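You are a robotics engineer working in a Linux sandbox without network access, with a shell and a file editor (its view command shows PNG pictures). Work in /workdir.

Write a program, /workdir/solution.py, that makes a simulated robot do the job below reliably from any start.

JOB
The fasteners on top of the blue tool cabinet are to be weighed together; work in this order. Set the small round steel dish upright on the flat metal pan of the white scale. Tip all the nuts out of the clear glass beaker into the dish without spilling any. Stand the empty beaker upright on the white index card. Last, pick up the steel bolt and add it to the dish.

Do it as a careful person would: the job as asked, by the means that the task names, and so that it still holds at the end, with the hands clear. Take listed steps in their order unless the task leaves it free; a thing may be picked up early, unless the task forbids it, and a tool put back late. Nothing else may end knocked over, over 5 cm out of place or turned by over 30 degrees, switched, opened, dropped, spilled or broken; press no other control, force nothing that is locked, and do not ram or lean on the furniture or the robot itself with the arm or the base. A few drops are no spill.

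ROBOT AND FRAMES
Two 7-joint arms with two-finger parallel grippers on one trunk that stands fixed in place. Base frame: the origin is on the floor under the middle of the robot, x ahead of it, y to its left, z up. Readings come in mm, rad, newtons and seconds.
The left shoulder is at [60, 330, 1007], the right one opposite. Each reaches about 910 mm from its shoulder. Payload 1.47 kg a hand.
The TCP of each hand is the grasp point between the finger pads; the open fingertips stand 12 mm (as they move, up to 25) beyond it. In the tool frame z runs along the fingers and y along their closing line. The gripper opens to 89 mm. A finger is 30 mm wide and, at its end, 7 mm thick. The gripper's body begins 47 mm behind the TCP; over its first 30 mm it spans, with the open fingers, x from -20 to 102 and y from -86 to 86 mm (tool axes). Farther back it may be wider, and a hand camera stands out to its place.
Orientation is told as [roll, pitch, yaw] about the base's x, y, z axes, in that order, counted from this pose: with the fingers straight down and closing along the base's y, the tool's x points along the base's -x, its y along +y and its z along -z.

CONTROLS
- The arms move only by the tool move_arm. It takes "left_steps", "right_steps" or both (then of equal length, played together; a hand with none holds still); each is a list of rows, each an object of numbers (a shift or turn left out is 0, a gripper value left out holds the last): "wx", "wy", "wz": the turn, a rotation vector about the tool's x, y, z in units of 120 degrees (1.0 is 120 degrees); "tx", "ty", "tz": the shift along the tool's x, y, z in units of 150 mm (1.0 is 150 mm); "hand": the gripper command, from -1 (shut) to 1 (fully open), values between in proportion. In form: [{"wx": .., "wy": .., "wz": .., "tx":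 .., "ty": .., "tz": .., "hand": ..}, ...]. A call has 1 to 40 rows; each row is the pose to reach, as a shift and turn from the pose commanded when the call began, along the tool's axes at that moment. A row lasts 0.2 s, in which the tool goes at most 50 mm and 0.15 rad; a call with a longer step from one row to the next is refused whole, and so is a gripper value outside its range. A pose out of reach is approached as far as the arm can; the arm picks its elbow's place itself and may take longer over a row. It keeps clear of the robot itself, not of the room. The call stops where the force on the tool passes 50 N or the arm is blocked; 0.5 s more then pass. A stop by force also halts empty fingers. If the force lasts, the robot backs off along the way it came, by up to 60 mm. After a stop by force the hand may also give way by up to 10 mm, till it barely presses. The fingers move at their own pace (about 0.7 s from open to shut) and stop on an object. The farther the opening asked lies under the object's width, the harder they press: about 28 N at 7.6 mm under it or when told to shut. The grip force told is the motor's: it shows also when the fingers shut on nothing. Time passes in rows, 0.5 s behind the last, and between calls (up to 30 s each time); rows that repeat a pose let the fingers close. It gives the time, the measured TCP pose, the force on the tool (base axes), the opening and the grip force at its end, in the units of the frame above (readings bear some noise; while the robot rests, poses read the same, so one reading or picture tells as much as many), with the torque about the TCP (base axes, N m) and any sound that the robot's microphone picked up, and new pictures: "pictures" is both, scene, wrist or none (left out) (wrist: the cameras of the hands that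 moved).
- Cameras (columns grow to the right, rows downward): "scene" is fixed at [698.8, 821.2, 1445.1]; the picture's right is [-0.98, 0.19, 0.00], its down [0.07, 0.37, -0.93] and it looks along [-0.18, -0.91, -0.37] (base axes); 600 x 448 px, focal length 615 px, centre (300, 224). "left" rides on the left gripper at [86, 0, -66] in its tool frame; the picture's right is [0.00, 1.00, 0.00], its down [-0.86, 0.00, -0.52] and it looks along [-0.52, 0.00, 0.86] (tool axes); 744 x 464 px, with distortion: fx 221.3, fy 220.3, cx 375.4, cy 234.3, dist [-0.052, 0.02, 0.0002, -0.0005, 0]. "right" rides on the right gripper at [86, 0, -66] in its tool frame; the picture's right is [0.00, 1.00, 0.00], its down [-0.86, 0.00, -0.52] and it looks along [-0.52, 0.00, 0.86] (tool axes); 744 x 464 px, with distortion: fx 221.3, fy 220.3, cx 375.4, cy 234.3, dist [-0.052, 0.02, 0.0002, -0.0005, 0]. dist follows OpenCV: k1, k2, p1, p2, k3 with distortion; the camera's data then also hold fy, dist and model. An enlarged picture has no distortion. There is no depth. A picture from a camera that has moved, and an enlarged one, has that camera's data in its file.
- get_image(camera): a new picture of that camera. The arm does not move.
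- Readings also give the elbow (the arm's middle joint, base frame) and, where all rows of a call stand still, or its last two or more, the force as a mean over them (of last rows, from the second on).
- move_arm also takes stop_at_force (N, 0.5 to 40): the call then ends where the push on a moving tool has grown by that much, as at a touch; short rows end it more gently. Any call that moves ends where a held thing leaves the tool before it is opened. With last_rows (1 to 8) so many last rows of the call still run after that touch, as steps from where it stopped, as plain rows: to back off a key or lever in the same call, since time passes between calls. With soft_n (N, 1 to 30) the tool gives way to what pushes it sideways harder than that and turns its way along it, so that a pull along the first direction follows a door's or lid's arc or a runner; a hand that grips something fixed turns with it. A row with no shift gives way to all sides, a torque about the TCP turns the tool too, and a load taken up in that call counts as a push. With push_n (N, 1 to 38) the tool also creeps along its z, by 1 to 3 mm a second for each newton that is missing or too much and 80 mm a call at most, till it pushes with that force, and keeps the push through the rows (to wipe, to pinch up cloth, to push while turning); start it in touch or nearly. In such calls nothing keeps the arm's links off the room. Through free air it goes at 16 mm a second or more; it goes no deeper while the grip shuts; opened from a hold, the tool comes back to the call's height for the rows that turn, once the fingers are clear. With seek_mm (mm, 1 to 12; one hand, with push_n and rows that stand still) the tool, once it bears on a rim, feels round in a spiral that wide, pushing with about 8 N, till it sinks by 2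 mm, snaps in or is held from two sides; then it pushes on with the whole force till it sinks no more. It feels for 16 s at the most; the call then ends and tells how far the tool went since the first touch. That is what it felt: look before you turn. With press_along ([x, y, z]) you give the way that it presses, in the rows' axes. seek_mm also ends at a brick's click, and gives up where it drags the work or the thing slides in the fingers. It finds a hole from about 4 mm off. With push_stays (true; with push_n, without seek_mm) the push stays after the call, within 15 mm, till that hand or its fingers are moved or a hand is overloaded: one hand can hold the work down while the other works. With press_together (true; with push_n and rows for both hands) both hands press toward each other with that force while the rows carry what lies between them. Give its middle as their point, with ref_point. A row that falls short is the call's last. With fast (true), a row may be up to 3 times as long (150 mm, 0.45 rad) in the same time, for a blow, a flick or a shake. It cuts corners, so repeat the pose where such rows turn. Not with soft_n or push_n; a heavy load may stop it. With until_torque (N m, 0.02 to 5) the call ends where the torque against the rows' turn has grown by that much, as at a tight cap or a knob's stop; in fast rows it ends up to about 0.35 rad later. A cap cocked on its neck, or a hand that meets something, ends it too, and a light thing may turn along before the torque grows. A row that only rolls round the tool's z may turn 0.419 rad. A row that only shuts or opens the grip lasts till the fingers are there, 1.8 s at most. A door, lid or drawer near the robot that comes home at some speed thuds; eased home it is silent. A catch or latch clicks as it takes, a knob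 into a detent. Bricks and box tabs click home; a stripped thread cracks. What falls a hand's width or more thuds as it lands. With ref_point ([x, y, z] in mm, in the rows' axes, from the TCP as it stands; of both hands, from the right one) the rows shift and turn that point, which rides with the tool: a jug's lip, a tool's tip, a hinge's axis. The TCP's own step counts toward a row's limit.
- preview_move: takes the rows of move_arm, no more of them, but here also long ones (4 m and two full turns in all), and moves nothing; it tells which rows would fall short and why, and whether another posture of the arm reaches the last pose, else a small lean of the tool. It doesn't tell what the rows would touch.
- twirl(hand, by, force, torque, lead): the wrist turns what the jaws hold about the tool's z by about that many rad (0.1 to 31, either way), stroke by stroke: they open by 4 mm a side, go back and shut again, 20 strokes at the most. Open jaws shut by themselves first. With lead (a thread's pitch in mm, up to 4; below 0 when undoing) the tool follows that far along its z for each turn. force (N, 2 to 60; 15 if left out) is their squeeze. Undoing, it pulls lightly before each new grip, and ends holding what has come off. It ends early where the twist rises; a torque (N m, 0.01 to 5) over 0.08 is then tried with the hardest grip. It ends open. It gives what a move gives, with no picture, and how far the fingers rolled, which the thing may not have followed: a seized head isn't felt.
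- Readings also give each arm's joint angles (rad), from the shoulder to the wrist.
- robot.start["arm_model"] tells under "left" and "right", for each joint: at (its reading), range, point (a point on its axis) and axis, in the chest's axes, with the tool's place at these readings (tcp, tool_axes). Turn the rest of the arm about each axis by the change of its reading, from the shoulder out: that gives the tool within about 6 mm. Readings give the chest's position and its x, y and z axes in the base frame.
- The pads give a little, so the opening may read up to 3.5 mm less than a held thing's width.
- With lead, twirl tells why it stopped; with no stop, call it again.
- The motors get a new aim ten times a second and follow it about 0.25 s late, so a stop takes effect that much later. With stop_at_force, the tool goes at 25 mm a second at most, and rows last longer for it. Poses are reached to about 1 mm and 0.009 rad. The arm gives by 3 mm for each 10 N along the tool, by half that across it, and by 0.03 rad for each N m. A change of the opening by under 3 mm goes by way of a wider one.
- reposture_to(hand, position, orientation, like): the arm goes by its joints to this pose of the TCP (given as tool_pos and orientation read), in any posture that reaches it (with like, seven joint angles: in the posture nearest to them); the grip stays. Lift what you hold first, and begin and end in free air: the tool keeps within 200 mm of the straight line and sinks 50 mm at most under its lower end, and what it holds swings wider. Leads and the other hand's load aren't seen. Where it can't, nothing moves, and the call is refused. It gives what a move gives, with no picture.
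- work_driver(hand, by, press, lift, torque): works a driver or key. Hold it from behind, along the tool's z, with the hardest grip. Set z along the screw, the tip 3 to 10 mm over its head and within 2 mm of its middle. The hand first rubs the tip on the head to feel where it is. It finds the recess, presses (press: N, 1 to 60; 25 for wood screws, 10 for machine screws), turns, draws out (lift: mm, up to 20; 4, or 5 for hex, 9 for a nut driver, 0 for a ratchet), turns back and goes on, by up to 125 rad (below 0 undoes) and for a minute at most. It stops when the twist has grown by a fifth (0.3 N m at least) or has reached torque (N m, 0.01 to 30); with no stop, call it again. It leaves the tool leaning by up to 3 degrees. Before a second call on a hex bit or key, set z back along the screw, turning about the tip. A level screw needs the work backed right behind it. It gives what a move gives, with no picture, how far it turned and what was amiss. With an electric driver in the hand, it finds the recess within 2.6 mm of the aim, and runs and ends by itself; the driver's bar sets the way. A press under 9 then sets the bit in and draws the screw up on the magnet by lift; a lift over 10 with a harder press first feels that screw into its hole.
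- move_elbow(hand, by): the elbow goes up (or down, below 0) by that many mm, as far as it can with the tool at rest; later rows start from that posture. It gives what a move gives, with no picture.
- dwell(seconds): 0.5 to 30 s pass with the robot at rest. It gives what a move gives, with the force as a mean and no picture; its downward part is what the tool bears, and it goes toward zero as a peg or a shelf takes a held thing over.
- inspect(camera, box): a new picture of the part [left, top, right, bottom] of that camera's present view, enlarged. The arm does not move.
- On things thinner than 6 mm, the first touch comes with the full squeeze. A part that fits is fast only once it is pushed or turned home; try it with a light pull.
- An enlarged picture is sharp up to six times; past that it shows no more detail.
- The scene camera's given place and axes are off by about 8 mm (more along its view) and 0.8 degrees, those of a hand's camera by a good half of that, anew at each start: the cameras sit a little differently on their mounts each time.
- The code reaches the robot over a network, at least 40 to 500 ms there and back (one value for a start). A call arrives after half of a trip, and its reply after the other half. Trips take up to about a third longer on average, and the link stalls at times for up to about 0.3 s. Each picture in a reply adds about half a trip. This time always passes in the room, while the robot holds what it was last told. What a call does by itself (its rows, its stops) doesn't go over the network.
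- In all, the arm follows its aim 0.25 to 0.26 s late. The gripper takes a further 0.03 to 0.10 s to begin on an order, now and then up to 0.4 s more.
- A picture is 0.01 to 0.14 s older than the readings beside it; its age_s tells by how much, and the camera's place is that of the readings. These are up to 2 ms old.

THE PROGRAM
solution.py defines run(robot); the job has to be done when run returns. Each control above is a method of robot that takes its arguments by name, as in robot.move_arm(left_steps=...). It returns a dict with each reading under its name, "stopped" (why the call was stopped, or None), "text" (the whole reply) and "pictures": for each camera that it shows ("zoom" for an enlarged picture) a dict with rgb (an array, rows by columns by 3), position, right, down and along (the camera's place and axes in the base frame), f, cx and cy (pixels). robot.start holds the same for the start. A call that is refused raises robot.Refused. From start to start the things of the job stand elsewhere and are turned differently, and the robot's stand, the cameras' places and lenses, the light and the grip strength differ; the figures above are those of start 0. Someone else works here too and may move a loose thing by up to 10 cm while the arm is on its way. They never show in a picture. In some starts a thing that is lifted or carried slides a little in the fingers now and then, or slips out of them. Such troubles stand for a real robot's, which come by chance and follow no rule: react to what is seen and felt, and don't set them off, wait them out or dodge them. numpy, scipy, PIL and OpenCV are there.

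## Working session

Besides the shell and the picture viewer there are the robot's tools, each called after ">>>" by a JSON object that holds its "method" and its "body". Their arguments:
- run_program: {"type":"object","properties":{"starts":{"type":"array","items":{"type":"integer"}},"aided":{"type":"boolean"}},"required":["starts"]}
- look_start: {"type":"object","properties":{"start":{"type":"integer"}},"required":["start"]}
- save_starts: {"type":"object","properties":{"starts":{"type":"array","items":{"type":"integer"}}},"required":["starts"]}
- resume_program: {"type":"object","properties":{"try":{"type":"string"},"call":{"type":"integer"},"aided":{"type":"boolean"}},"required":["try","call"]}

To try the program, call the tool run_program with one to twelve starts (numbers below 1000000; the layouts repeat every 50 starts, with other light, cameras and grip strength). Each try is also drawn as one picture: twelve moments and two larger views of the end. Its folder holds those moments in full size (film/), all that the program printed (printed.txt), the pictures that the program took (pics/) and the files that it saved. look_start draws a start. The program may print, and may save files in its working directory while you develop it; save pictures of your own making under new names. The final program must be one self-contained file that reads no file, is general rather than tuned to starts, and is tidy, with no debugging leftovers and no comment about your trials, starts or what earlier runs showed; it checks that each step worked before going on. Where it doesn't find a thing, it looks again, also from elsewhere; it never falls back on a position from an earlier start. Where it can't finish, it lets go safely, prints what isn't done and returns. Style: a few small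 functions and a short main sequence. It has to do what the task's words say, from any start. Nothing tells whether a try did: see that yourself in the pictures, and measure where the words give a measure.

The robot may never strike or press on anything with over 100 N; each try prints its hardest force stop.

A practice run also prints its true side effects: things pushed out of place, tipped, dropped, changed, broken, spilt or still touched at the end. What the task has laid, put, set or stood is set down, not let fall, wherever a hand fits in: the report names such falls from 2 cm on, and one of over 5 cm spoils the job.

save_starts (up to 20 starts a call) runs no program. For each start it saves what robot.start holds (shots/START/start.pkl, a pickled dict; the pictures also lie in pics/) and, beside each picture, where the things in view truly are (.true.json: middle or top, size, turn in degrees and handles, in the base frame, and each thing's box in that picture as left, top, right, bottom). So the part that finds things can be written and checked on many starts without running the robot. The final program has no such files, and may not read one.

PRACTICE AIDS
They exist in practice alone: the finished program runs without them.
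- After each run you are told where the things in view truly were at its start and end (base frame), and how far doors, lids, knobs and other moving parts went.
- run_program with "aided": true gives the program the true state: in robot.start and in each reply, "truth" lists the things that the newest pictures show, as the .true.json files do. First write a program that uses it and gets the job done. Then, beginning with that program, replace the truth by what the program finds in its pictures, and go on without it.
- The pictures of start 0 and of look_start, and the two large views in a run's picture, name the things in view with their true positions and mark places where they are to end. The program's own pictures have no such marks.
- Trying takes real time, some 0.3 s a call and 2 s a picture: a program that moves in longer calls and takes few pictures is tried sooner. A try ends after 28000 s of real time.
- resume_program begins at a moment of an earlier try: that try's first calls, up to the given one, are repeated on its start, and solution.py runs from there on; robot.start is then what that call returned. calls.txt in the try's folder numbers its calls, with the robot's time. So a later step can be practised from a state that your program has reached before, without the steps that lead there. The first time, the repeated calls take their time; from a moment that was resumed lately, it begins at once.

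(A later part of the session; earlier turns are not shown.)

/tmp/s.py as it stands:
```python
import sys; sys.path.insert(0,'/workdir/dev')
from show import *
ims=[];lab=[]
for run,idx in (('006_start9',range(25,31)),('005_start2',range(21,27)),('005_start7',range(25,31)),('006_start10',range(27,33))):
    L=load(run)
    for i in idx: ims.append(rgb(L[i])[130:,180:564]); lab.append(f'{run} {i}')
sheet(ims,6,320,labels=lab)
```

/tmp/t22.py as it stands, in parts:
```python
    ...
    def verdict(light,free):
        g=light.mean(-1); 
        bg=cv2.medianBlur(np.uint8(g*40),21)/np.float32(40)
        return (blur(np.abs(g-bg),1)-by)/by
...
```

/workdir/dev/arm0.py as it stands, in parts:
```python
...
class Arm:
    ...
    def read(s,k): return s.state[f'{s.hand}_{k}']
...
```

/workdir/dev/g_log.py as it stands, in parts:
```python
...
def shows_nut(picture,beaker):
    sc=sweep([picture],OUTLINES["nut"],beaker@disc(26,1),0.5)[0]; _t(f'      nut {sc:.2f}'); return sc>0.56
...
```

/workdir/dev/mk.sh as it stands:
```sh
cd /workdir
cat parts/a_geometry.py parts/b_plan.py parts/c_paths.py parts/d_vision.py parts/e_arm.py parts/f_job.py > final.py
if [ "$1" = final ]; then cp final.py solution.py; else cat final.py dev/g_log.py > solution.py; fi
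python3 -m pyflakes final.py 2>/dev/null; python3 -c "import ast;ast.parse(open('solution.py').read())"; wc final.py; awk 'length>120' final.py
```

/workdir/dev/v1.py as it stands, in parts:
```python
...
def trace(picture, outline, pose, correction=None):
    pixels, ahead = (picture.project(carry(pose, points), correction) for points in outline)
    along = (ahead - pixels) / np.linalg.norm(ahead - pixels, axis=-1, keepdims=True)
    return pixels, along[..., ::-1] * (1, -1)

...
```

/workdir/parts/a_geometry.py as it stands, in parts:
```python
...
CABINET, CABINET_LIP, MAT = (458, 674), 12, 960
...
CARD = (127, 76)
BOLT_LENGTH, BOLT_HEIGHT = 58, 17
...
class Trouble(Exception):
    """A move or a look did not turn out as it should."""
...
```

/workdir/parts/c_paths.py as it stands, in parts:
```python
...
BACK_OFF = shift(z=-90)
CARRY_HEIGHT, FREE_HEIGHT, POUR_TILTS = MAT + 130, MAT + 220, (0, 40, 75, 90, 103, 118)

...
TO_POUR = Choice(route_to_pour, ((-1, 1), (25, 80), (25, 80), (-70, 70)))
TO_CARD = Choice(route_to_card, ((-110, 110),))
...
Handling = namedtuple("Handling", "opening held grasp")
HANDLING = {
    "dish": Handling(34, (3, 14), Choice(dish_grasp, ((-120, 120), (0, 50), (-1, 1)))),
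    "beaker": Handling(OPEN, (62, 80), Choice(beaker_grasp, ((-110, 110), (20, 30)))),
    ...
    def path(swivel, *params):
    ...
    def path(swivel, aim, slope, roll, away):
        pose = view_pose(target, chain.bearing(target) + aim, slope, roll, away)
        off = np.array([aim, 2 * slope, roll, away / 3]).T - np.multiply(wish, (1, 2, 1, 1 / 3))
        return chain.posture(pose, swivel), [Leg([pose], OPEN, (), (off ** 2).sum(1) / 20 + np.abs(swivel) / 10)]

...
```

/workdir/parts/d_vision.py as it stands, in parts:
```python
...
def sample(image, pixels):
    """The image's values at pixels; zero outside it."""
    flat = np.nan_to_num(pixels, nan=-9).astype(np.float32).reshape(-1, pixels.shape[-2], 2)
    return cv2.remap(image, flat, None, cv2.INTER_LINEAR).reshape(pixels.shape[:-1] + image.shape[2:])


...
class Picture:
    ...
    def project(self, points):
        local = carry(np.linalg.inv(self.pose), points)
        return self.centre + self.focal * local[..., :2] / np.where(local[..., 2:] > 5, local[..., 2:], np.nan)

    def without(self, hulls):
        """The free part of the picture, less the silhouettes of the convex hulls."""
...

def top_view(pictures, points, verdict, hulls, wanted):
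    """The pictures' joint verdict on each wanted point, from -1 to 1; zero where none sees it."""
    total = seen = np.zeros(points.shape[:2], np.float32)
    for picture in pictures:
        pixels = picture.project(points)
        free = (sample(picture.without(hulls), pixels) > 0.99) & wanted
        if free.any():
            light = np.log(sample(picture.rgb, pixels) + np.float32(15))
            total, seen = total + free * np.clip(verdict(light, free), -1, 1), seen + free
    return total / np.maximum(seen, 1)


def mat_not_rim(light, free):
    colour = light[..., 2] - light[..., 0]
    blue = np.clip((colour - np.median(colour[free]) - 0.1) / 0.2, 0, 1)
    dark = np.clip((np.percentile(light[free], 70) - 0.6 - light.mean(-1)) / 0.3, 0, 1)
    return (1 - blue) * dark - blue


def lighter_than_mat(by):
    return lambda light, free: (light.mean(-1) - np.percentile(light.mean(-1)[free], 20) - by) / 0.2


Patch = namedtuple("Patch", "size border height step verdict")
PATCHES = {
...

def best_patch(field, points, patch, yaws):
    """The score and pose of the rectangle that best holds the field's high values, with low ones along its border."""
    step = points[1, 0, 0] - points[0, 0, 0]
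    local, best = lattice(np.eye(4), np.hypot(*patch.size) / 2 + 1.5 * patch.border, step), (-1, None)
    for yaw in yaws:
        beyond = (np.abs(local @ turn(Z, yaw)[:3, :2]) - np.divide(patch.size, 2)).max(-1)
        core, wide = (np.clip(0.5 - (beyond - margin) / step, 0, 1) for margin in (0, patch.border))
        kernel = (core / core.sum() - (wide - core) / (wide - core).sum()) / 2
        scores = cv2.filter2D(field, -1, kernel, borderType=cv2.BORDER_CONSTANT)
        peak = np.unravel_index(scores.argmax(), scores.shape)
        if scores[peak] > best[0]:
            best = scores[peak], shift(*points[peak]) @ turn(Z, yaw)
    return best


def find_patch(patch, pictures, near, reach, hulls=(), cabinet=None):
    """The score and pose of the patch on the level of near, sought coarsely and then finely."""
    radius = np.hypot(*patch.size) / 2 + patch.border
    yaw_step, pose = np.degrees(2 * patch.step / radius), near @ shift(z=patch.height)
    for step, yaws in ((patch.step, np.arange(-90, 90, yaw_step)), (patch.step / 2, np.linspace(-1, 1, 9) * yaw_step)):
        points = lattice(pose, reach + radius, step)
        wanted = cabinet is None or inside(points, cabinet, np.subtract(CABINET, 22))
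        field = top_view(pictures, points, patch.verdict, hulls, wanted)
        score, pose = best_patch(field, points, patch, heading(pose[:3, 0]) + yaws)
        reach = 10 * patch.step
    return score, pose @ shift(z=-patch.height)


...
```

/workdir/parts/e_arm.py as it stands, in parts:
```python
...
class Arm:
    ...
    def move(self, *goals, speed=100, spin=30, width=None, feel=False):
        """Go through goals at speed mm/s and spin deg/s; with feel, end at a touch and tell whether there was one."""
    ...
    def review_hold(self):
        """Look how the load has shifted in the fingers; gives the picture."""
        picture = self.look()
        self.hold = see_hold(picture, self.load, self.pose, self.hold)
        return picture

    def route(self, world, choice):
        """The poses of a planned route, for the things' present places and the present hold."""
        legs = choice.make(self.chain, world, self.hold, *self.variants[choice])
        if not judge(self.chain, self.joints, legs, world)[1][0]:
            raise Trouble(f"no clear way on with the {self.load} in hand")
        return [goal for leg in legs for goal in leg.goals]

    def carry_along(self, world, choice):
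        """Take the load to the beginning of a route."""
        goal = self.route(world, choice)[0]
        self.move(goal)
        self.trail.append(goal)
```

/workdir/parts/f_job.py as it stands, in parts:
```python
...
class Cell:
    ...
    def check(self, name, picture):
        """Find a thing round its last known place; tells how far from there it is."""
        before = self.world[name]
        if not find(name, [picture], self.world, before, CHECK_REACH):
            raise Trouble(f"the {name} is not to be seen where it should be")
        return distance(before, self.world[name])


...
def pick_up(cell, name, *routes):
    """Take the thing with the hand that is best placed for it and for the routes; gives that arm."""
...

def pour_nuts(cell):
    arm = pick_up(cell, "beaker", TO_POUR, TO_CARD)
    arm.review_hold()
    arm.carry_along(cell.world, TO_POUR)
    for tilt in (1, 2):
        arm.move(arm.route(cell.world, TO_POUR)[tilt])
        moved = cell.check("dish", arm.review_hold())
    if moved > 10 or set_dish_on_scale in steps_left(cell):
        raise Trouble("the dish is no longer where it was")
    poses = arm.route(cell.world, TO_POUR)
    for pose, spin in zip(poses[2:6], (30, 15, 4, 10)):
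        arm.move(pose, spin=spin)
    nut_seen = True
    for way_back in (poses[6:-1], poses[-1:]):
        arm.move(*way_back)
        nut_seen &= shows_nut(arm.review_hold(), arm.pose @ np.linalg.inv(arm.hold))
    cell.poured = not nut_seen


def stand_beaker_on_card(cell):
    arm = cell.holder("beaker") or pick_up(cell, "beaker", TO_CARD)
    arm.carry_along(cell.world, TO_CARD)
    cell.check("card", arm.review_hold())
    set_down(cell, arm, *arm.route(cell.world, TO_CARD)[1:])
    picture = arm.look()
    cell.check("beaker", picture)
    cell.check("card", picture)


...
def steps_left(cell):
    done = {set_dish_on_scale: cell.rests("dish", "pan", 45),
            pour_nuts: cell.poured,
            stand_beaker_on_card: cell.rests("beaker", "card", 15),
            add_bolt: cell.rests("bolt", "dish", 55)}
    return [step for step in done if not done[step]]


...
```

>>> {"method": "run_program", "body": {"starts": [5,12,13], "aided": true}}

```text
start 5: the program ran to its end; ended at 376 s after 176 calls; force stops 0; side effects: none; picture: runs/007_start5/film.png
truly, at the start (base frame, mm): steel parts dish middle [713.0, -65.0, 981.0], turned -6.0 degrees; bench scale pan top [662.0, 190.0, 1030.0], turned -90.0 degrees; lab beaker middle [582.0, -112.0, 1007.0], turned 90.0 degrees; card top [527.0, -236.0, 962.0], turned 148.0 degrees; bolt middle [589.0, 9.0, 969.0], turned 38.0 degrees; nut dish top [713.0, -65.0, 974.0], turned -6.0 degrees; index card middle [527.0, -236.0, 961.0], turned -28.0 degrees
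truly, at the end (base frame, mm): steel parts dish middle [659.0, 185.0, 1051.0], turned -18.0 degrees; bench scale pan top [662.0, 190.0, 1030.0], turned -90.0 degrees; lab beaker middle [525.0, -236.0, 1010.0], turned 74.0 degrees; nut middle [627.0, 211.0, 1052.0], turned -148.0 degrees; nut middle [636.0, 198.0, 1052.0], turned 131.0 degrees; nut middle [621.0, 222.0, 1048.0], turned -15.0 degrees; nut middle [704.0, 163.0, 1048.0], turned -154.0 degrees; card top [527.0, -236.0, 962.0], turned 148.0 degrees; bolt middle [661.0, 185.0, 1053.0], turned 52.0 degrees; nut dish top [659.0, 185.0, 1044.0], turned -18.0 degrees; insulating tape middle [298.0, -540.0, 869.0], turned -90.0 degrees; tester power switch middle [526.0, -555.0, 910.0], turned to -30.0 degrees (shut -30.0, open 30.0); marker pen middle [268.0, -750.0, 869.0], turned -82.0 degrees; tester mode dial middle [527.0, -647.0, 910.0], turned to -66.0 degrees (shut -66.0, open 66.0); cell tester plug middle [586.0, -445.0, 916.0], turned -90.0 degrees
truly, parts that move: tester power switch turns from -30 (shut) to 30 (open) degrees: -30 at the start, -30 to -30 on the way, -30 at the end; tester mode dial turns from -66 (shut) to 66 (open) degrees: -66 at the start, -66 to -66 on the way, -66 at the end; scale power key slides from 0 (shut) to 2 (open) mm: -0 at the start, -0 to -0 on the way, -0 at the end; scale tare key slides from 0 (shut) to 2 (open) mm: -0 at the start, -0 to -0 on the way, -0 at the end; top tool cabinet drawer slides from 0 (shut) to 375 (open) mm: 0 at the start, 0 to 0 on the way, 0 at the end; first aid cabinet door turns from 0 (shut) to 105 (open) degrees: 0 at the start, 0 to 0 on the way, 0 at the end; second tool cabinet drawer slides from 0 (shut) to 375 (open) mm: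 0 at the start, 0 to 0 on the way, 0 at the end; third tool cabinet drawer slides from 0 (shut) to 375 (open) mm: 0 at the start, 0 to 0 on the way, 0 at the end
Looking again: the dish is not between the fingers
Looking again: the dish is not between the fingers

start 12: the program ran to its end; ended at 325 s after 138 calls; force stops 0; side effects: none; picture: runs/007_start12/film.png
truly, at the start (base frame, mm): steel parts dish middle [764.0, -130.0, 981.0], turned 53.0 degrees; bench scale pan top [645.0, 190.0, 1030.0], turned -90.0 degrees; lab beaker middle [565.0, -112.0, 1007.0], turned 90.0 degrees; card top [558.0, -234.0, 962.0], turned -35.0 degrees; bolt middle [490.0, 12.0, 969.0], turned 107.0 degrees; nut dish top [764.0, -130.0, 974.0], turned 53.0 degrees; index card middle [558.0, -234.0, 961.0], turned 149.0 degrees
truly, at the end (base frame, mm): steel parts dish middle [642.0, 186.0, 1051.0], turned 71.0 degrees; bench scale pan top [645.0, 190.0, 1030.0], turned -90.0 degrees; lab beaker middle [557.0, -234.0, 1010.0], turned 48.0 degrees; nut middle [677.0, 205.0, 1048.0], turned -134.0 degrees; nut middle [641.0, 237.0, 1052.0], turned 43.0 degrees; nut middle [598.0, 194.0, 1048.0], turned 169.0 degrees; nut middle [671.0, 226.0, 1052.0], turned -11.0 degrees; card top [558.0, -234.0, 962.0], turned -35.0 degrees; bolt middle [642.0, 191.0, 1053.0], turned 83.0 degrees; nut dish top [642.0, 186.0, 1044.0], turned 71.0 degrees; insulating tape middle [298.0, -540.0, 869.0], turned -90.0 degrees; tester power switch middle [526.0, -555.0, 910.0], turned to -30.0 degrees (shut -30.0, open 30.0); marker pen middle [268.0, -750.0, 869.0], turned -82.0 degrees; tester mode dial middle [527.0, -647.0, 910.0], turned to -66.0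 degrees (shut -66.0, open 66.0); cell tester plug middle [586.0, -445.0, 916.0], turned -90.0 degrees
truly, parts that move: tester power switch turns from -30 (shut) to 30 (open) degrees: -30 at the start, -30 to -30 on the way, -30 at the end; tester mode dial turns from -66 (shut) to 66 (open) degrees: -66 at the start, -66 to -66 on the way, -66 at the end; scale power key slides from 0 (shut) to 2 (open) mm: -0 at the start, -0 to -0 on the way, -0 at the end; scale tare key slides from 0 (shut) to 2 (open) mm: -0 at the start, -0 to -0 on the way, -0 at the end; top tool cabinet drawer slides from 0 (shut) to 375 (open) mm: 0 at the start, 0 to 0 on the way, 0 at the end; first aid cabinet door turns from 0 (shut) to 105 (open) degrees: 0 at the start, 0 to 0 on the way, 0 at the end; second tool cabinet drawer slides from 0 (shut) to 375 (open) mm: 0 at the start, 0 to 0 on the way, 0 at the end; third tool cabinet drawer slides from 0 (shut) to 375 (open) mm: 0 at the start, 0 to 0 on the way, 0 at the end
Looking again: the dish is no longer where it was

start 13: the program ran to its end; ended at 389 s after 168 calls; force stops 0; side effects: none; picture: runs/007_start13/film.png
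truly, at the start (base frame, mm): steel parts dish middle [729.0, -273.0, 981.0], turned 7.0 degrees; bench scale pan top [659.0, 140.0, 1030.0], turned -90.0 degrees; lab beaker middle [579.0, -162.0, 1007.0], turned 90.0 degrees; card top [564.0, -284.0, 962.0], turned -15.0 degrees; bolt middle [481.0, 85.0, 969.0], turned -32.0 degrees; nut dish top [729.0, -273.0, 974.0], turned 7.0 degrees; index card middle [564.0, -284.0, 961.0], turned 169.0 degrees
truly, at the end (base frame, mm): steel parts dish middle [649.0, 134.0, 1051.0], turned 45.0 degrees; bench scale pan top [659.0, 140.0, 1030.0], turned -90.0 degrees; lab beaker middle [562.0, -285.0, 1010.0], turned 103.0 degrees; nut middle [685.0, 119.0, 1052.0], turned -88.0 degrees; nut middle [619.0, 150.0, 1048.0], turned -99.0 degrees; nut middle [615.0, 170.0, 1048.0], turned -139.0 degrees; nut middle [669.0, 93.0, 1048.0], turned -113.0 degrees; card top [564.0, -284.0, 962.0], turned -15.0 degrees; bolt middle [648.0, 137.0, 1057.0], turned -19.0 degrees; nut dish top [649.0, 134.0, 1044.0], turned 45.0 degrees; insulating tape middle [298.0, -590.0, 869.0], turned -90.0 degrees; tester power switch middle [526.0, -605.0, 910.0], turned to -30.0 degrees (shut -30.0, open 30.0); cell tester plug middle [586.0, -495.0, 916.0], turned -90.0 degrees; tester mode dial middle [527.0, -697.0, 910.0], turned to -66.0 degrees (shut -66.0, open 66.0); marker pen middle [268.0, -800.0, 869.0], turned -82.0 degrees
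truly, parts that move: tester power switch turns from -30 (shut) to 30 (open) degrees: -30 at the start, -30 to -30 on the way, -30 at the end; tester mode dial turns from -66 (shut) to 66 (open) degrees: -66 at the start, -66 to -66 on the way, -66 at the end; scale power key slides from 0 (shut) to 2 (open) mm: -0 at the start, -0 to -0 on the way, -0 at the end; scale tare key slides from 0 (shut) to 2 (open) mm: -0 at the start, -0 to -0 on the way, -0 at the end; top tool cabinet drawer slides from 0 (shut) to 375 (open) mm: 0 at the start, 0 to 0 on the way, 0 at the end; first aid cabinet door turns from 0 (shut) to 105 (open) degrees: 0 at the start, 0 to 0 on the way, 0 at the end; second tool cabinet drawer slides from 0 (shut) to 375 (open) mm: 0 at the start, 0 to 0 on the way, 0 at the end; third tool cabinet drawer slides from 0 (shut) to 375 (open) mm: 0 at the start, 0 to 0 on the way, 0 at the end
Looking again: no hand has a clear way to the bolt
Looking again: no hand has a clear way to the bolt
Looking again: no hand has a clear way to the bolt
```

```bash
cd /workdir; cut -c1-150 runs/007_start13/trace.txt | grep -v "survey/views\|nuts" | sed 's/ q \[[^]]*\]//' | head -230
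```

```text
#1 pic0 survey/find_cabinet left f=212
#2 pic1 survey/find_cabinet right f=212
      find cabinet n=2 0.52 [668.0, -31.0, 960.0] yaw -0  t=5.4
      find cabinet n=8 0.39 [669.0, -30.0, 960.0] yaw 0  t=3.2
      find pan n=8 0.86 [654.0, 138.0, 1030.0] yaw 1 err 5  t=2.9
      find dish n=8 0.83 [729.0, -269.0, 960.0] yaw 0 err 4  t=2.0
      find beaker n=8 0.51 [580.0, -157.0, 960.0] yaw 0 err 6  t=1.2
      find card n=8 0.95 [565.0, -281.0, 960.0] yaw -10 err 3  t=3.8
      find bolt n=8 0.74 [482.0, 83.0, 960.0] yaw -32 err 2  t=1.8
      plan dish y=330 None
      plan dish y=-330 cost 7 [[-123.0, 2.0]]
#21 55.6 set_dish_on_scale/pick_up/bring/take_posture r [576.3, -269.0, 1180.5] F [0.6, -0.5, 0.6] w 88.9  
#22 57.8 set_dish_on_scale/pick_up/approach r [628.5, -261.5, 1086.0] F [-0.1, 0.0, 0.7] w 34.2  
#23 pic10 set_dish_on_scale/pick_up/approach right f=212
      find dish n=1 0.91 [727.0, -269.0, 960.0] yaw 0 err 5  t=0.1
#24 59.3 set_dish_on_scale/pick_up/approach r [639.5, -254.3, 1054.0] F [-0.1, 0.6, 0.2] w 34.2  
#25 pic11 set_dish_on_scale/pick_up/approach right f=212
      find dish n=1 0.89 [727.0, -269.0, 960.0] yaw 0 err 4  t=0.1
#26 61.3 set_dish_on_scale/pick_up/approach r [649.8, -246.6, 1030.5] F [0.0, 0.2, -0.8] w 34.2  
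#27 pic12 set_dish_on_scale/pick_up/approach right f=212
      find dish n=1 0.84 [727.0, -269.0, 960.0] yaw 0 err 5  t=0.2
#28 63.4 set_dish_on_scale/pick_up/approach r [657.4, -241.1, 1013.5] F [-0.6, 1.0, 0.6] w 34.2  
#29 64.5 set_dish_on_scale/pick_up/approach r [661.1, -237.9, 1005.9] F [-0.6, 0.5, 1.4] w 34.2  
#30 pic13 set_dish_on_scale/pick_up/approach right f=212
      find dish n=1 0.70 [727.0, -269.0, 960.0] yaw 0 err 4  t=0.1
#31 65.9 set_dish_on_scale/pick_up/grip r [662.1, -239.1, 1006.2] F [2.2, -1.5, 2.0] w 3.9  
      ~ dish [730, -264, 981] yaw 14.0 tilt 0
#32 68.6 set_dish_on_scale/pick_up r [662.0, -237.9, 1134.4] F [0.5, -0.1, -2.2] w 3.6  
      ~ dish [729, -262, 1104] yaw 14.0 tilt 4
#33 73.1 set_dish_on_scale/carry_along r [582.3, 131.4, 1135.2] F [0.0, -0.2, -2.7] w 3.6  
      ~ dish [652, 143, 1106] yaw 44.0 tilt 3
#34 pic14 set_dish_on_scale/review_hold right f=212
      hold dish 0.74 change [-6.0, -7.0, 6.0] [-0.0, -4.0, -0.0] foot [654.0, 146.0, 1079.0] tilt 4
#35 74.9 set_dish_on_scale/set_down r [578.1, 119.0, 1111.6] F [0.5, -0.1, -2.2] w 3.6  
      ~ dish [649, 132, 1087] yaw 44.0 tilt 2
#36 79.0 set_dish_on_scale/set_down r [577.2, 120.7, 1075.9] F [0.6, 0.2, -2.0] w 3.6 TOUCH 
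      ~ dish [649, 134, 1052] yaw 44.0 tilt 1
#37 80.0 set_dish_on_scale/set_down/grip r [577.4, 120.7, 1076.0] F [-0.2, -0.7, -0.4] w 34.0  
#38 82.7 set_dish_on_scale/set_down r [556.7, 80.2, 1157.9] F [-0.3, 0.2, -0.8] w 34.0  
#39 pic15 set_dish_on_scale right f=212
      find dish n=1 0.74 [648.0, 137.0, 1030.0] yaw 0 err 3  t=0.1
      plan beaker y=330 cost 34 [[1.0, 39.0, 26.0, 27.0], [37.0]]
      plan beaker y=-330 cost 36 [[-0.0, 41.0, 26.0, -26.0], [-77.0]]
      find beaker n=1 0.61 [579.0, -159.0, 960.0] yaw 0 err 3  t=0.1
      find beaker n=1 0.55 [580.0, -159.0, 960.0] yaw 0 err 3  t=0.2
      find beaker n=1 0.53 [580.0, -160.0, 960.0] yaw 0 err 3  t=0.1
      find beaker n=1 0.56 [581.0, -160.0, 960.0] yaw 0 err 3  t=0.1
      ~ beaker [580, -160, 1137] yaw 91.0 tilt 0
      hold beaker 0.67 change [-3.0, -0.0, 6.0] [-1.0, -1.0, 1.0] foot [582.0, -159.0, 1084.0] tilt 1
      ~ beaker [596, 164, 1140] yaw 118.0 tilt 1
      ~ beaker [593, 198, 1150] yaw 92.0 tilt 39
      hold beaker 0.72 change [-1.0, -1.0, 0.0] [1.0, 2.0, 0.0] foot [578.0, 226.0, 1108.0] tilt 38
      find dish n=1 0.80 [650.0, 139.0, 1030.0] yaw 0 err 5  t=0.2
      ~ beaker [655, 214, 1135] yaw 16.0 tilt 76
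      hold beaker 0.73 change [1.0, 0.0, -2.0] [-0.0, 1.0, -1.0] foot [665.0, 262.0, 1121.0] tilt 75
      find dish n=1 0.72 [653.0, 138.0, 1030.0] yaw 0 err 6  t=0.2
      ~ beaker [675, 202, 1123] yaw -23.0 tilt 91
      ~ beaker [686, 189, 1130] yaw -54.0 tilt 104
      ~ beaker [687, 170, 1133] yaw -78.0 tilt 120
      ~ beaker [601, 200, 1149] yaw 89.0 tilt 41
      hold beaker 0.73 change [-0.0, 0.0, -0.0] [-0.0, -1.0, 0.0] foot [584.0, 229.0, 1110.0] tilt 41
      nut 0.35
      ~ beaker [598, 165, 1139] yaw 118.0 tilt 2
      hold beaker 0.78 change [1.0, 0.0, -0.0] [-1.0, -1.0, -2.0] foot [598.0, 168.0, 1087.0] tilt 2
      nut 0.68
#68 150.2 stand_beaker_on_card/carry_along l [443.6, -255.9, 1157.3] F [-0.3, 0.7, -0.4] w 70.2  
      ~ beaker [443, -258, 1128] yaw 102.0 tilt 8
#69 pic25 stand_beaker_on_card/review_hold left f=212
      hold beaker 0.77 change [11.0, -3.0, 15.0] [3.0, 7.0, 1.0] foot [451.0, -257.0, 1076.0] tilt 8
      find card n=1 0.73 [566.0, -283.0, 960.0] yaw -11 err 2  t=0.9
#70 156.3 stand_beaker_on_card/set_down l [567.7, -284.3, 1070.5] F [0.0, 0.1, -0.2] w 70.2  
      ~ beaker [560, -284, 1039] yaw 103.0 tilt 2
#71 160.0 stand_beaker_on_card/set_down l [568.7, -284.7, 1042.3] F [-0.2, 0.5, 1.3] w 70.2 TOUCH 
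      ~ beaker [561, -285, 1010] yaw 103.0 tilt 1
#72 160.9 stand_beaker_on_card/set_down/grip l [568.7, -284.7, 1042.3] F [-0.5, -1.1, 0.8] w 88.6  
#73 163.0 stand_beaker_on_card/set_down l [491.3, -266.7, 1081.1] F [-0.3, 0.7, 0.3] w 88.6  
#74 pic26 stand_beaker_on_card left f=212
      find beaker n=1 0.68 [563.0, -283.0, 960.0] yaw 0 err 2  t=0.2
      find card n=1 0.91 [565.0, -283.0, 960.0] yaw -11 err 2  t=0.9
#75 166.7 add_bolt/pick_up/rise l [364.2, -92.9, 1183.4] F [0.5, 1.2, 0.2] w 88.6  
      plan bolt y=330 cost 7 [[180.0, 2.0]]
      plan bolt y=-330 cost 16 [[-18.0, 13.0]]
#76 175.5 add_bolt/pick_up/bring/take_posture l [463.6, 91.0, 1179.9] F [0.2, -0.4, -0.2] w 88.6  
#77 176.8 add_bolt/pick_up/approach l [463.5, 92.4, 1077.1] F [-0.7, 0.7, 0.3] w 27.7  
#78 pic27 add_bolt/pick_up/approach left f=212
      find bolt n=1 0.74 [481.0, 87.0, 960.0] yaw -31 err 2  t=0.5
#79 178.6 add_bolt/pick_up/approach l [472.1, 90.7, 1040.9] F [0.0, 0.6, -0.4] w 27.7  
#80 pic28 add_bolt/pick_up/approach left f=212
      find bolt n=1 0.71 [481.0, 87.0, 960.0] yaw -30 err 2  t=0.4
#81 180.9 add_bolt/pick_up/approach l [475.0, 89.0, 1017.2] F [0.3, 0.5, 0.4] w 27.7  
#82 pic29 add_bolt/pick_up/approach left f=212
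      find bolt n=1 0.69 [482.0, 86.0, 960.0] yaw -30 err 1  t=0.5
#83 183.1 add_bolt/pick_up/approach l [480.7, 85.8, 995.5] F [-0.9, -0.5, -0.5] w 27.7  
#84 185.0 add_bolt/pick_up/approach l [481.7, 85.6, 988.4] F [-1.5, 0.5, 1.0] w 27.7 TOUCH 
#85 185.7 add_bolt/pick_up/approach l [481.6, 85.5, 989.0] F [-1.1, -0.2, -0.3] w 27.7  
#86 pic30 add_bolt/pick_up/approach left f=212
      find bolt n=1 0.55 [481.0, 87.0, 960.0] yaw -31 err 2  t=0.5
#87 187.5 add_bolt/pick_up/grip l [481.7, 85.5, 989.2] F [0.0, 0.3, 0.0] w 9.7  
#88 190.1 add_bolt/pick_up l [481.8, 84.9, 1118.9] F [1.1, -0.5, -1.4] w 9.7  
      ~ bolt [481, 85, 1098] yaw -31.0 tilt 1
#89 192.7 add_bolt/carry_along l [653.9, 136.5, 1138.5] F [-0.1, 0.4, 0.7] w 9.7  
      ~ bolt [654, 137, 1118] yaw -19.0 tilt 2
#90 pic31 add_bolt left f=212
      find dish n=1 0.76 [647.0, 137.0, 1030.0] yaw 0 err 3  t=0.3
#91 194.4 add_bolt/set_down l [646.0, 137.0, 1103.9] F [-0.1, 0.7, -0.3] w 9.7  
      ~ bolt [646, 137, 1083] yaw -19.0 tilt 2
#92 197.3 add_bolt/set_down l [646.7, 136.9, 1081.1] F [0.2, -0.7, 0.4] w 9.7 TOUCH 
      ~ bolt [646, 137, 1061] yaw -19.0 tilt 3
#93 198.3 add_bolt/set_down/grip l [647.6, 136.9, 1081.3] F [0.1, -0.5, 0.3] w 27.5  
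      ~ bolt [648, 137, 1057] yaw -19.0 tilt 9
#94 199.6 add_bolt/set_down l [647.3, 136.8, 1140.1] F [-0.1, 0.2, 0.1] w 27.5  
#95 pic32 add_bolt left f=212
      find bolt n=1 0.25 [447.0, -42.0, 960.0] yaw -90 0.94 [650.0, 138.0, 1044.0] yaw 162 err 3  t=1.6
#96 203.1 free_hands/rise l [555.4, 166.0, 1178.7] F [-0.2, -0.3, 0.5] w 27.5  
      find pan n=8 0.86 [654.0, 138.0, 1030.0] yaw 0 err 5  t=3.0
      find dish n=8 0.73 [646.0, 133.0, 1030.0] yaw 0 err 3  t=1.8
      find beaker n=8 0.62 [563.0, -281.0, 960.0] yaw 0 err 4  t=1.8
      find card n=8 0.94 [565.0, -281.0, 960.0] yaw -11 err 4  t=3.4
      find bolt n=8 0.33 [887.0, -206.0, 960.0] yaw -90 err 418  t=1.7
      plan bolt y=330 None
      plan bolt y=-330 None
>>> Looking again: no hand has a clear way to the bolt
      find pan n=8 0.85 [655.0, 138.0, 1030.0] yaw 1 err 5  t=4.4
      find dish n=8 0.73 [646.0, 133.0, 1030.0] yaw 0 err 3  t=2.9
      find beaker n=8 0.61 [563.0, -281.0, 960.0] yaw 0 err 4  t=2.4
      find card n=8 0.95 [565.0, -281.0, 960.0] yaw -11 err 4  t=3.7
      find bolt n=8 0.35 [888.0, -240.0, 960.0] yaw -90 err 447  t=2.5
      plan bolt y=330 None
      plan bolt y=-330 None
>>> Looking again: no hand has a clear way to the bolt
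      find pan n=8 0.85 [655.0, 138.0, 1030.0] yaw 0 err 5  t=3.3
      find dish n=8 0.73 [646.0, 133.0, 1030.0] yaw 0 err 3  t=2.1
      find beaker n=8 0.62 [563.0, -281.0, 960.0] yaw 0 err 5  t=1.5
      find card n=8 0.94 [565.0, -280.0, 960.0] yaw -11 err 4  t=3.1
      find bolt n=8 0.35 [888.0, -228.0, 960.0] yaw -90 err 436  t=1.7
      plan bolt y=330 None
      plan bolt y=-330 None
>>> Looking again: no hand has a clear way to the bolt
      find pan n=8 0.86 [655.0, 138.0, 1030.0] yaw 0 err 5  t=4.2
      find dish n=8 0.73 [647.0, 133.0, 1030.0] yaw 0 err 3  t=2.1
      find beaker n=8 0.61 [563.0, -281.0, 960.0] yaw 0 err 4  t=1.8
      find card n=8 0.94 [565.0, -281.0, 960.0] yaw -11 err 4  t=2.9
      find bolt n=8 0.32 [887.0, -206.0, 960.0] yaw -90 0.86 [651.0, 135.0, 1044.0] yaw 156 err 4  t=10.2
#168 388.5 bring/take_posture r [250.1, -506.3, 1207.6] F [0.3, -0.3, 0.0] w 34.0  
```

View /workdir/runs/007_start13/film.png

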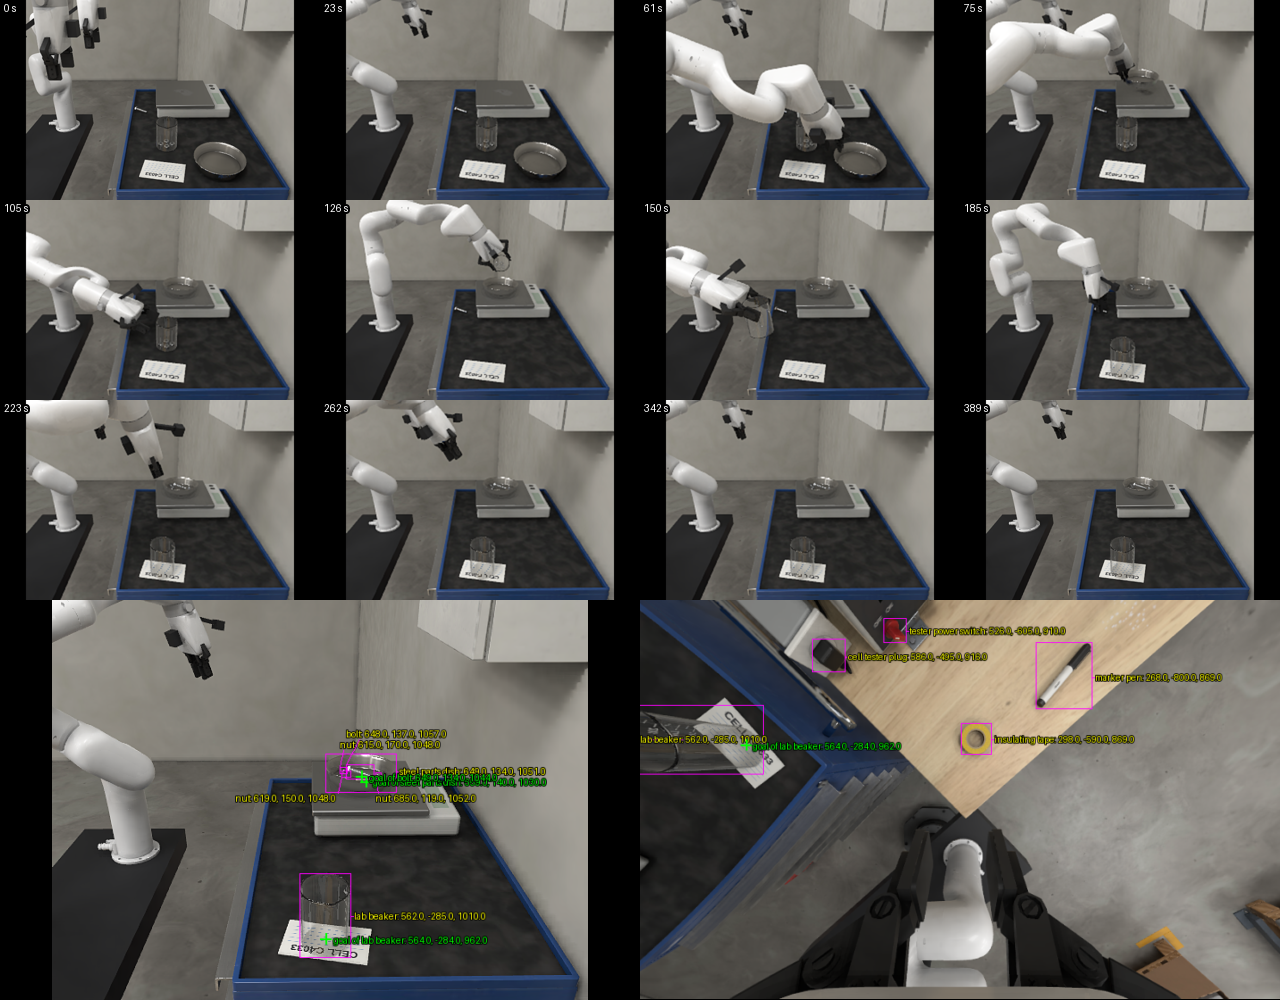

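```bash
cd /workdir && cat > dev/tr.sh <<'EOF'
# compact trace: sh dev/tr.sh RUN [from-call] [to-call]
awk -v a=${2:-0} -v b=${3:-9999} '/^#/{n=substr($1,2)+0} n>=a&&n<=b' runs/$1/trace.txt | grep -v "survey/views\|~ nuts\| pic[0-9]" | sed 's/ q \[[^]]*\]//; s/\.0\([],]\)/\1/g; s/ t=[0-9.]*$//; s/set_dish_on_scale/dish/; s/stand_beaker_on_card/stand/; s/^      /  /' | cut -c1-150
EOF
sh dev/tr.sh 007_start5 0 100 | grep -v "find \(pan\|card\|beaker\|bolt\) n=8"; grep -h "nut 0\|hold " runs/007_start5/trace.txt runs/007_start12/trace.txt; grep "find" runs/007_start12/trace.txt | cut -c1-110 | tail -12
```

```text
  find cabinet n=2 0.56 [666, 17, 960] yaw -0 
  find cabinet n=8 0.46 [668, 22, 960] yaw -0 
  find dish n=8 0.90 [713, -64, 960] yaw 0 err 1 
  plan dish y=330 cost 14 [[85, 7]]
  plan dish y=-330 cost 13 [[138, 4]]
#21 53.5 dish/pick_up/bring/take_posture r [563.6, -201.1, 1179.5] F [-0.4, 0.6, -0.1] w 88.8  
#22 55.2 dish/pick_up/approach r [694, -168.6, 1079.4] F [0.3, -0.6, 0.7] w 34.0  
  find dish n=1 0.93 [713, -67, 960] yaw 0 err 2 
#24 56.8 dish/pick_up/approach r [709.6, -156.4, 1050.9] F [0.1, 0.2, -0.3] w 34.0  
  find dish n=1 0.95 [713, -66, 960] yaw 0 err 1 
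#26 58.9 dish/pick_up/approach r [723.2, -146.4, 1026.8] F [-0.1, -0.1, -0.6] w 34.0  
  find dish n=1 0.96 [714, -65, 960] yaw 0 err 1 
#28 60.6 dish/pick_up/approach r [732.6, -138.3, 1013] F [0.6, -0.1, -0.5] w 34.0  
#29 61.7 dish/pick_up/approach r [734.9, -135, 1005.7] F [-0.5, -0.7, -0.7] w 34.0  
  find dish n=1 0.91 [714, -66, 960] yaw 0 err 1 
#31 63.2 dish/pick_up/grip r [734.3, -134.3, 1006.3] F [-1.8, 1.2, 0.5] w 5.9  
  ~ dish [716, -65, 981] yaw -9.0 tilt 0
#32 66.0 dish/pick_up r [735.7, -133.6, 1130.3] F [0.2, 0, 1] w 0.0 STOPPED stopped in row 10 (right hand): the held thing left the tool; the commande
  ~ dish [730, -90, 981] yaw -10.0 tilt 0
>>> Looking again: the dish is not between the fingers
#33 68.1 free_hands/rise r [559.3, -183.1, 1177.9] F [-0.6, 0.8, 0.2] w 0.0  
  find dish n=8 0.90 [729, -89, 960] yaw 0 err 1 
  plan dish y=330 cost 17 [[-130, 5]]
  plan dish y=-330 cost 13 [[158, 4]]
#52 107.4 dish/pick_up/bring/take_posture r [567, -216.1, 1180.6] F [-0.5, 0.7, 0.4] w 0.0  
#53 109.9 dish/pick_up/approach r [689.8, -190.3, 1073.9] F [0.1, 0.3, -0.1] w 34.2  
  find dish n=1 0.92 [729, -92, 960] yaw 0 err 2 
#55 111.4 dish/pick_up/approach r [710.5, -181.8, 1049.1] F [0.8, 0.4, 1.2] w 34.2  
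  find dish n=1 0.94 [730, -92, 960] yaw 0 err 2 
#57 114.2 dish/pick_up/approach r [726.5, -169.9, 1026.4] F [-0.9, -0.1, 0] w 34.2  
  find dish n=1 0.94 [730, -91, 960] yaw 0 err 2 
#59 115.9 dish/pick_up/approach r [737.2, -166.3, 1011.2] F [-1.2, -0.3, -0.8] w 34.2  
#60 117.1 dish/pick_up/approach r [741.9, -163.6, 1005.6] F [-0.7, 0.5, 0.3] w 34.2  
  find dish n=1 0.94 [730, -92, 960] yaw 0 err 2 
#62 118.5 dish/pick_up/grip r [741.6, -162.8, 1006] F [-0.2, 1.9, 0.4] w 4.7  
  ~ dish [736, -91, 981] yaw -15.0 tilt 0
#63 121.0 dish/pick_up r [740.7, -163.6, 1111.2] F [-0.4, 0.5, 1.1] w 0.0 STOPPED stopped in row 10 (right hand): the held thing left the tool; the co
  ~ dish [743, -107, 981] yaw -22.0 tilt 0
>>> Looking again: the dish is not between the fingers
#64 123.3 free_hands/rise r [565.2, -207.5, 1177.3] F [-0.6, 0.1, 0.5] w 0.0  
  find dish n=8 0.90 [741, -107, 960] yaw 0 err 2 
  plan dish y=330 cost 15 [[-135, 4]]
  plan dish y=-330 cost 11 [[144, 1]]
#83 176.8 dish/pick_up/bring/take_posture r [568.4, -220.7, 1180.6] F [0.5, -0.4, -0.4] w 0.0  
#84 178.7 dish/pick_up/approach r [685, -194.7, 1076.5] F [-0.1, -0.3, -0.1] w 33.8  
  find dish n=1 0.93 [743, -108, 960] yaw 0 err 1 
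#86 180.2 dish/pick_up/approach r [705.8, -191.4, 1050.6] F [0.4, -0.3, -0.1] w 33.8  
  find dish n=1 0.92 [742, -109, 960] yaw 0 err 2 
#88 182.4 dish/pick_up/approach r [721, -185.7, 1029.3] F [-0.3, 0.9, 0.1] w 33.8  
  find dish n=1 0.94 [742, -109, 960] yaw 0 err 2 
#90 184.3 dish/pick_up/approach r [732, -183.2, 1011.8] F [0.3, -0.7, 0.5] w 33.8  
#91 185.5 dish/pick_up/approach r [737.3, -181.5, 1007.1] F [-0.1, 0.3, 1] w 33.8  
  find dish n=1 0.93 [742, -109, 960] yaw 0 err 2 
#93 187.0 dish/pick_up/grip r [737, -180.2, 1007.2] F [-2, 2.6, 1.8] w 4.5  
  ~ dish [747, -108, 981] yaw -26.0 tilt 0
#94 189.6 dish/pick_up r [737.1, -184.2, 1134.8] F [0.5, -0.1, -3.2] w 4.5  
  ~ dish [747, -114, 1104] yaw -26.0 tilt 4
#95 193.4 dish/carry_along r [665.4, 116.1, 1137.1] F [-0.7, 0.3, -3.1] w 4.5  
  ~ dish [665, 188, 1106] yaw -17.0 tilt 4
  hold dish 0.84 change [-2, -5, 3] [5, -1, 3] foot [667, 190, 1081] tilt 5
#97 195.2 dish/set_down r [657.5, 110.2, 1109.9] F [-0.2, 0, -2.8] w 4.5  
  ~ dish [657, 184, 1085] yaw -18.0 tilt 1
#98 199.3 dish/set_down r [658.9, 110.3, 1076.2] F [0.2, -0.3, -1.4] w 4.5 TOUCH 
  ~ dish [659, 184, 1052] yaw -18.0 tilt 2
#99 200.3 dish/set_down/grip r [659, 110.3, 1076.3] F [-0.9, 0.1, 0.5] w 34.2  
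#100 202.2 dish/set_down r [609.1, 80.5, 1148.3] F [0.3, 1.3, -0.1] w 34.2  
#96 pic38 set_dish_on_scale/review_hold right f=212
      hold dish 0.84 change [-2.0, -5.0, 3.0] [5.0, -1.0, 3.0] foot [667.0, 190.0, 1081.0] tilt 5
#116 pic44 pour_nuts/review_hold left f=212
      hold beaker 0.74 change [-2.0, 1.0, 2.0] [-1.0, -1.0, -1.0] foot [583.0, -113.0, 1088.0] tilt 1
#119 pic45 pour_nuts/review_hold left f=212
      hold beaker 0.83 change [0.0, 0.0, -1.0] [1.0, 3.0, 1.0] foot [643.0, 72.0, 1112.0] tilt 39
#121 pic46 pour_nuts/review_hold left f=212
      hold beaker 0.86 change [-0.0, -1.0, -1.0] [0.0, -0.0, -0.0] foot [719.0, 74.0, 1121.0] tilt 75
#127 pic47 pour_nuts/review_hold left f=212
      hold beaker 0.84 change [-0.0, -0.0, 1.0] [1.0, 0.0, -1.0] foot [650.0, 70.0, 1110.0] tilt 41
      nut 0.20
#129 pic48 pour_nuts/review_hold left f=212
      hold beaker 0.83 change [-0.0, 0.0, -1.0] [0.0, -1.0, 0.0] foot [631.0, 131.0, 1087.0] tilt 1
      nut 0.21
#131 pic49 stand_beaker_on_card/review_hold left f=212
      hold beaker 0.76 change [0.0, 1.0, 2.0] [-0.0, 3.0, -1.0] foot [427.0, -172.0, 1088.0] tilt 3
#58 pic24 set_dish_on_scale/review_hold right f=212
      hold dish 0.81 change [-4.0, -3.0, -2.0] [4.0, -4.0, 4.0] foot [648.0, 191.0, 1084.0] tilt 5
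#78 pic30 pour_nuts/review_hold left f=212
      hold beaker 0.83 change [-1.0, -0.0, 0.0] [0.0, -0.0, 2.0] foot [563.0, -113.0, 1090.0] tilt 0
#81 pic31 pour_nuts/review_hold left f=212
      hold beaker 0.84 change [1.0, -2.0, -2.0] [-0.0, 0.0, -1.0] foot [543.0, 243.0, 1112.0] tilt 40
#83 pic32 pour_nuts/review_hold left f=212
      hold beaker 0.80 change [-0.0, 1.0, -0.0] [0.0, -0.0, 2.0] foot [596.0, 303.0, 1121.0] tilt 75
#89 pic33 pour_nuts/review_hold left f=212
      hold beaker 0.81 change [-0.0, -0.0, 0.0] [0.0, 0.0, -1.0] foot [544.0, 245.0, 1109.0] tilt 40
      nut 0.22
#91 pic34 pour_nuts/review_hold left f=212
      hold beaker 0.85 change [-0.0, 0.0, -0.0] [-0.0, -0.0, 1.0] foot [581.0, 196.0, 1088.0] tilt 0
      nut 0.75
#93 pic35 stand_beaker_on_card/review_hold left f=212
      hold beaker 0.83 change [-1.0, 0.0, 3.0] [-0.0, -0.0, -2.0] foot [447.0, -188.0, 1089.0] tilt 0
      find card n=1 0.90 [556.0, -234.0, 960.0] yaw -31 err 2  t=0.8
      find bolt n=1 0.81 [488.0, 14.0, 960.0] yaw -70 err 3  t=0.4
      find bolt n=1 0.80 [488.0, 14.0, 960.0] yaw -71 err 3  t=0.4
      find bolt n=1 0.78 [488.0, 13.0, 960.0] yaw -71 err 2  t=0.5
      find bolt n=1 0.60 [489.0, 12.0, 960.0] yaw -69 err 1  t=0.5
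      find dish n=1 0.60 [642.0, 192.0, 1030.0] yaw 0 err 6  t=0.2
      find bolt n=1 0.22 [443.0, 122.0, 960.0] yaw -90 0.91 [639.0, 196.0, 1044.0] yaw 84 err 6  t=1.7
      find pan n=8 0.87 [645.0, 191.0, 1030.0] yaw -0 err 1  t=4.1
      find dish n=8 0.75 [642.0, 188.0, 1030.0] yaw 0 err 2  t=2.6
      find beaker n=8 0.59 [557.0, -236.0, 960.0] yaw 0 err 2  t=1.9
      find card n=8 0.94 [558.0, -235.0, 960.0] yaw -31 err 1  t=3.6
      find bolt n=8 0.25 [611.0, -216.0, 960.0] yaw -32 0.88 [639.0, 197.0, 1044.0] yaw 84 err 6  t=8.0
```

```bash
cd /workdir && for r in runs/00[56]_*; do grep -B6 -A2 "left the tool\|no longer between" $r/trace.txt | grep -v "nuts\| pic" | sed 's/ q \[[^]]*\]//' | cut -c1-160 | sed "s|^|${r:9} |"; done | head -90
```

```text
start10       ~ beaker [566, -114, 1027] yaw 88.0 tilt 0
start10       ~ beaker [595, -89, 1007] yaw 91.0 tilt 0
start10 >>> Trying again: the beaker is no longer between the fingers
start10 --
start10 #95 187.0 add_bolt/pick_up/move l [422.4, 106.7, 996.4] F [-0.1, 1.2, -0.1] w 29.4  
start10 #96 189.0 add_bolt/pick_up/move l [423.2, 104.7, 988.1] F [-0.3, -0.2, 1.4] w 30.0 TOUCH 
start10 #97 189.9 add_bolt/pick_up/move l [423.2, 105.1, 989.0] F [0.3, 0.8, 0.2] w 29.7  
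start10 #99 191.5 add_bolt/pick_up/grip l [422.7, 105.2, 989.1] F [0.0, 0.2, 0.8] w 9.4  
start10 #100 192.9 add_bolt/pick_up/move l [423.7, 105.1, 1009.0] F [0.6, 0.5, 0.3] w 0.2  
start10 >>> Trying again: the bolt is no longer between the fingers
start10 #102 194.3 recover/move l [423.0, 105.2, 1024.4] F [0.1, 0.3, 0.1] w 33.8  
start10 --
start10 #114 212.9 add_bolt/pick_up/grip l [425.3, 105.8, 989.4] F [0.1, -0.7, -0.2] w 9.4  
start10       ~ bolt [425, 106, 969] yaw 103.0 tilt 3
start10 #115 214.2 add_bolt/pick_up/move l [424.9, 107.0, 1009.5] F [-0.3, -0.1, 0.0] w 9.4  
start10       ~ bolt [425, 107, 989] yaw 103.0 tilt 3
start10 #117 217.0 add_bolt/pick_up/move l [424.2, 105.3, 1108.1] F [0.4, -0.2, 0.5] w 0.0 STOPPED stopped in row 7 (left hand): the held thing left the tool; the comma
start10       ~ bolt [454, 188, 966] yaw 179.0 tilt 119
start10 >>> Trying again: the bolt is no longer between the fingers
start10 --
start10 #129 235.0 add_bolt/pick_up/move l [454.4, 187.5, 988.2] F [-0.3, -0.1, 0.1] w 30.0  
start10 #131 236.4 add_bolt/pick_up/grip l [454.3, 187.5, 988.1] F [-0.4, 0.8, -0.1] w 10.2  
start10 #132 237.5 add_bolt/pick_up/move l [455.1, 187.6, 999.3] F [0.0, -0.1, -0.4] w 10.2  
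start10       ~ bolt [455, 186, 978] yaw -177.0 tilt 119
start10 #134 240.0 add_bolt/pick_up/move l [454.0, 189.2, 1095.4] F [-0.8, 0.3, 0.8] w 0.1 STOPPED stopped in row 7 (left hand): the held thing left the tool; the comma
start10       ~ bolt [444, 191, 965] yaw -178.0 tilt 172
start10 >>> Trying again: the bolt is no longer between the fingers
start10 #136 241.5 recover/move l [454.1, 188.7, 1108.7] F [-0.2, -0.1, -0.5] w 34.2  
start11 #94 177.1 add_bolt/pick_up/grip r [592.3, -56.6, 992.5] F [0.0, -1.0, 2.2] w 9.6  
start11       ~ bolt [592, -54, 970] yaw -159.0 tilt 4
start11 #95 178.3 add_bolt/pick_up/move r [591.9, -56.5, 1007.8] F [0.0, 0.7, -0.1] w 9.6  
start11       ~ bolt [592, -55, 985] yaw -159.0 tilt 4
start11 #97 180.6 add_bolt/pick_up/move r [591.8, -55.8, 1094.5] F [-1.1, 0.3, 1.6] w 0.0 STOPPED stopped in row 7 (right hand): the held thing left the tool; the comma
start11       ~ bolt [556, -85, 966] yaw -172.0 tilt 119
start11 >>> Trying again: the bolt is no longer between the fingersgrep: runs/005_start0/trace.txt: No such file or directory
grep: runs/005_start2/trace.txt: No such file or directory
grep: runs/005_start7/trace.txt: No such file or directory
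```

```bash
cd /workdir && cat > dev/ed.py <<'EOF'
P={k[0]:'/workdir/parts/%s.py'%k for k in ('a_geometry','b_plan','c_paths','d_vision','e_arm','f_job')}
P['g']='/workdir/dev/g_log.py'
def sub(k,a,b):
    s=open(P[k]).read(); assert s.count(a)==1,(k,s.count(a),a); open(P[k],'w').write(s.replace(a,b))
def cut(k,a,b,new):
    s=open(P[k]).read(); i=s.index(a); j=s.index(b,i) if b else len(s); open(P[k],'w').write(s[:i]+new+s[j:])
EOF
python3 - <<'EOF'
import sys; sys.path.insert(0,'/workdir/dev')
from ed import *
cut('d','def top_view(','def mat_not_rim','''def top_view(pictures, points, patch, hulls, wanted):
    """The pictures' joint verdict, from -1 to 1, on whether each wanted point belongs to the patch."""
    total = seen = np.zeros(points.shape[:2], np.float32)
    for picture in pictures:
        pixels = picture.project(points)
        free = (sample(picture.without(hulls), pixels) > 0.99) & wanted
        if free.any():
            light = np.log(sample(picture.rgb, pixels) + np.float32(15))
            total, seen = total + free * np.clip(patch.verdict(light, free), -1, 1), seen + free
    return np.where(seen > 0, total / np.maximum(seen, 1), np.float32(patch.unseen))


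''')
cut('d','Patch = namedtuple','def best_patch','''Patch = namedtuple("Patch", "size border height step verdict unseen")
PATCHES = {
    "cabinet": Patch(np.subtract(CABINET, 20), 10, CABINET_LIP, 6, mat_not_rim, 0),
    "pan": Patch((290, 262), 20, 50, 5, lighter_than_mat(0.5), 0),
    "card": Patch(CARD, 8, 2, 3, lighter_than_mat(0.8), 0),
    "bolt": Patch((BOLT_LENGTH, 11), 7, 12, 2, lighter_than_mat(0.45), -0.6)}


''')
sub('d','top_view(pictures, points, patch.verdict, hulls, wanted)','top_view(pictures, points, patch, hulls, wanted)')
sub('c','Handling(34, (3, 14)','Handling(34, (1.5, 14)')
sub('c','(0, 40, 75, 90, 103, 118)','(0, 25, 45, 75, 90, 103, 118)')
cut('f','def pour_nuts','def stand_beaker','''def pour_nuts(cell):
    arm = pick_up(cell, "beaker", TO_POUR, TO_CARD)
    arm.review_hold()
    arm.carry_along(cell.world, TO_POUR)
    for stages in (slice(1, 3), slice(3, 4)):
        arm.move(*arm.route(cell.world, TO_POUR)[stages])
        moved = cell.check("dish", arm.review_hold())
    if moved > 10 or set_dish_on_scale in steps_left(cell):
        raise Trouble("the dish is no longer where it was")
    poses = arm.route(cell.world, TO_POUR)
    for pose, spin in zip(poses[3:7], (30, 15, 4, 10)):
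        arm.move(pose, spin=spin)
    nut_seen = True
    for way_back in (poses[7:-2], poses[-2:-1]):
        arm.move(*way_back)
        nut_seen &= shows_nut(arm.review_hold(), arm.pose @ np.linalg.inv(arm.hold))
    arm.move(poses[-1])
    cell.poured = not nut_seen


''')
EOF
sh dev/mk.sh
```

```text
 1066  5848 48295 final.py
```

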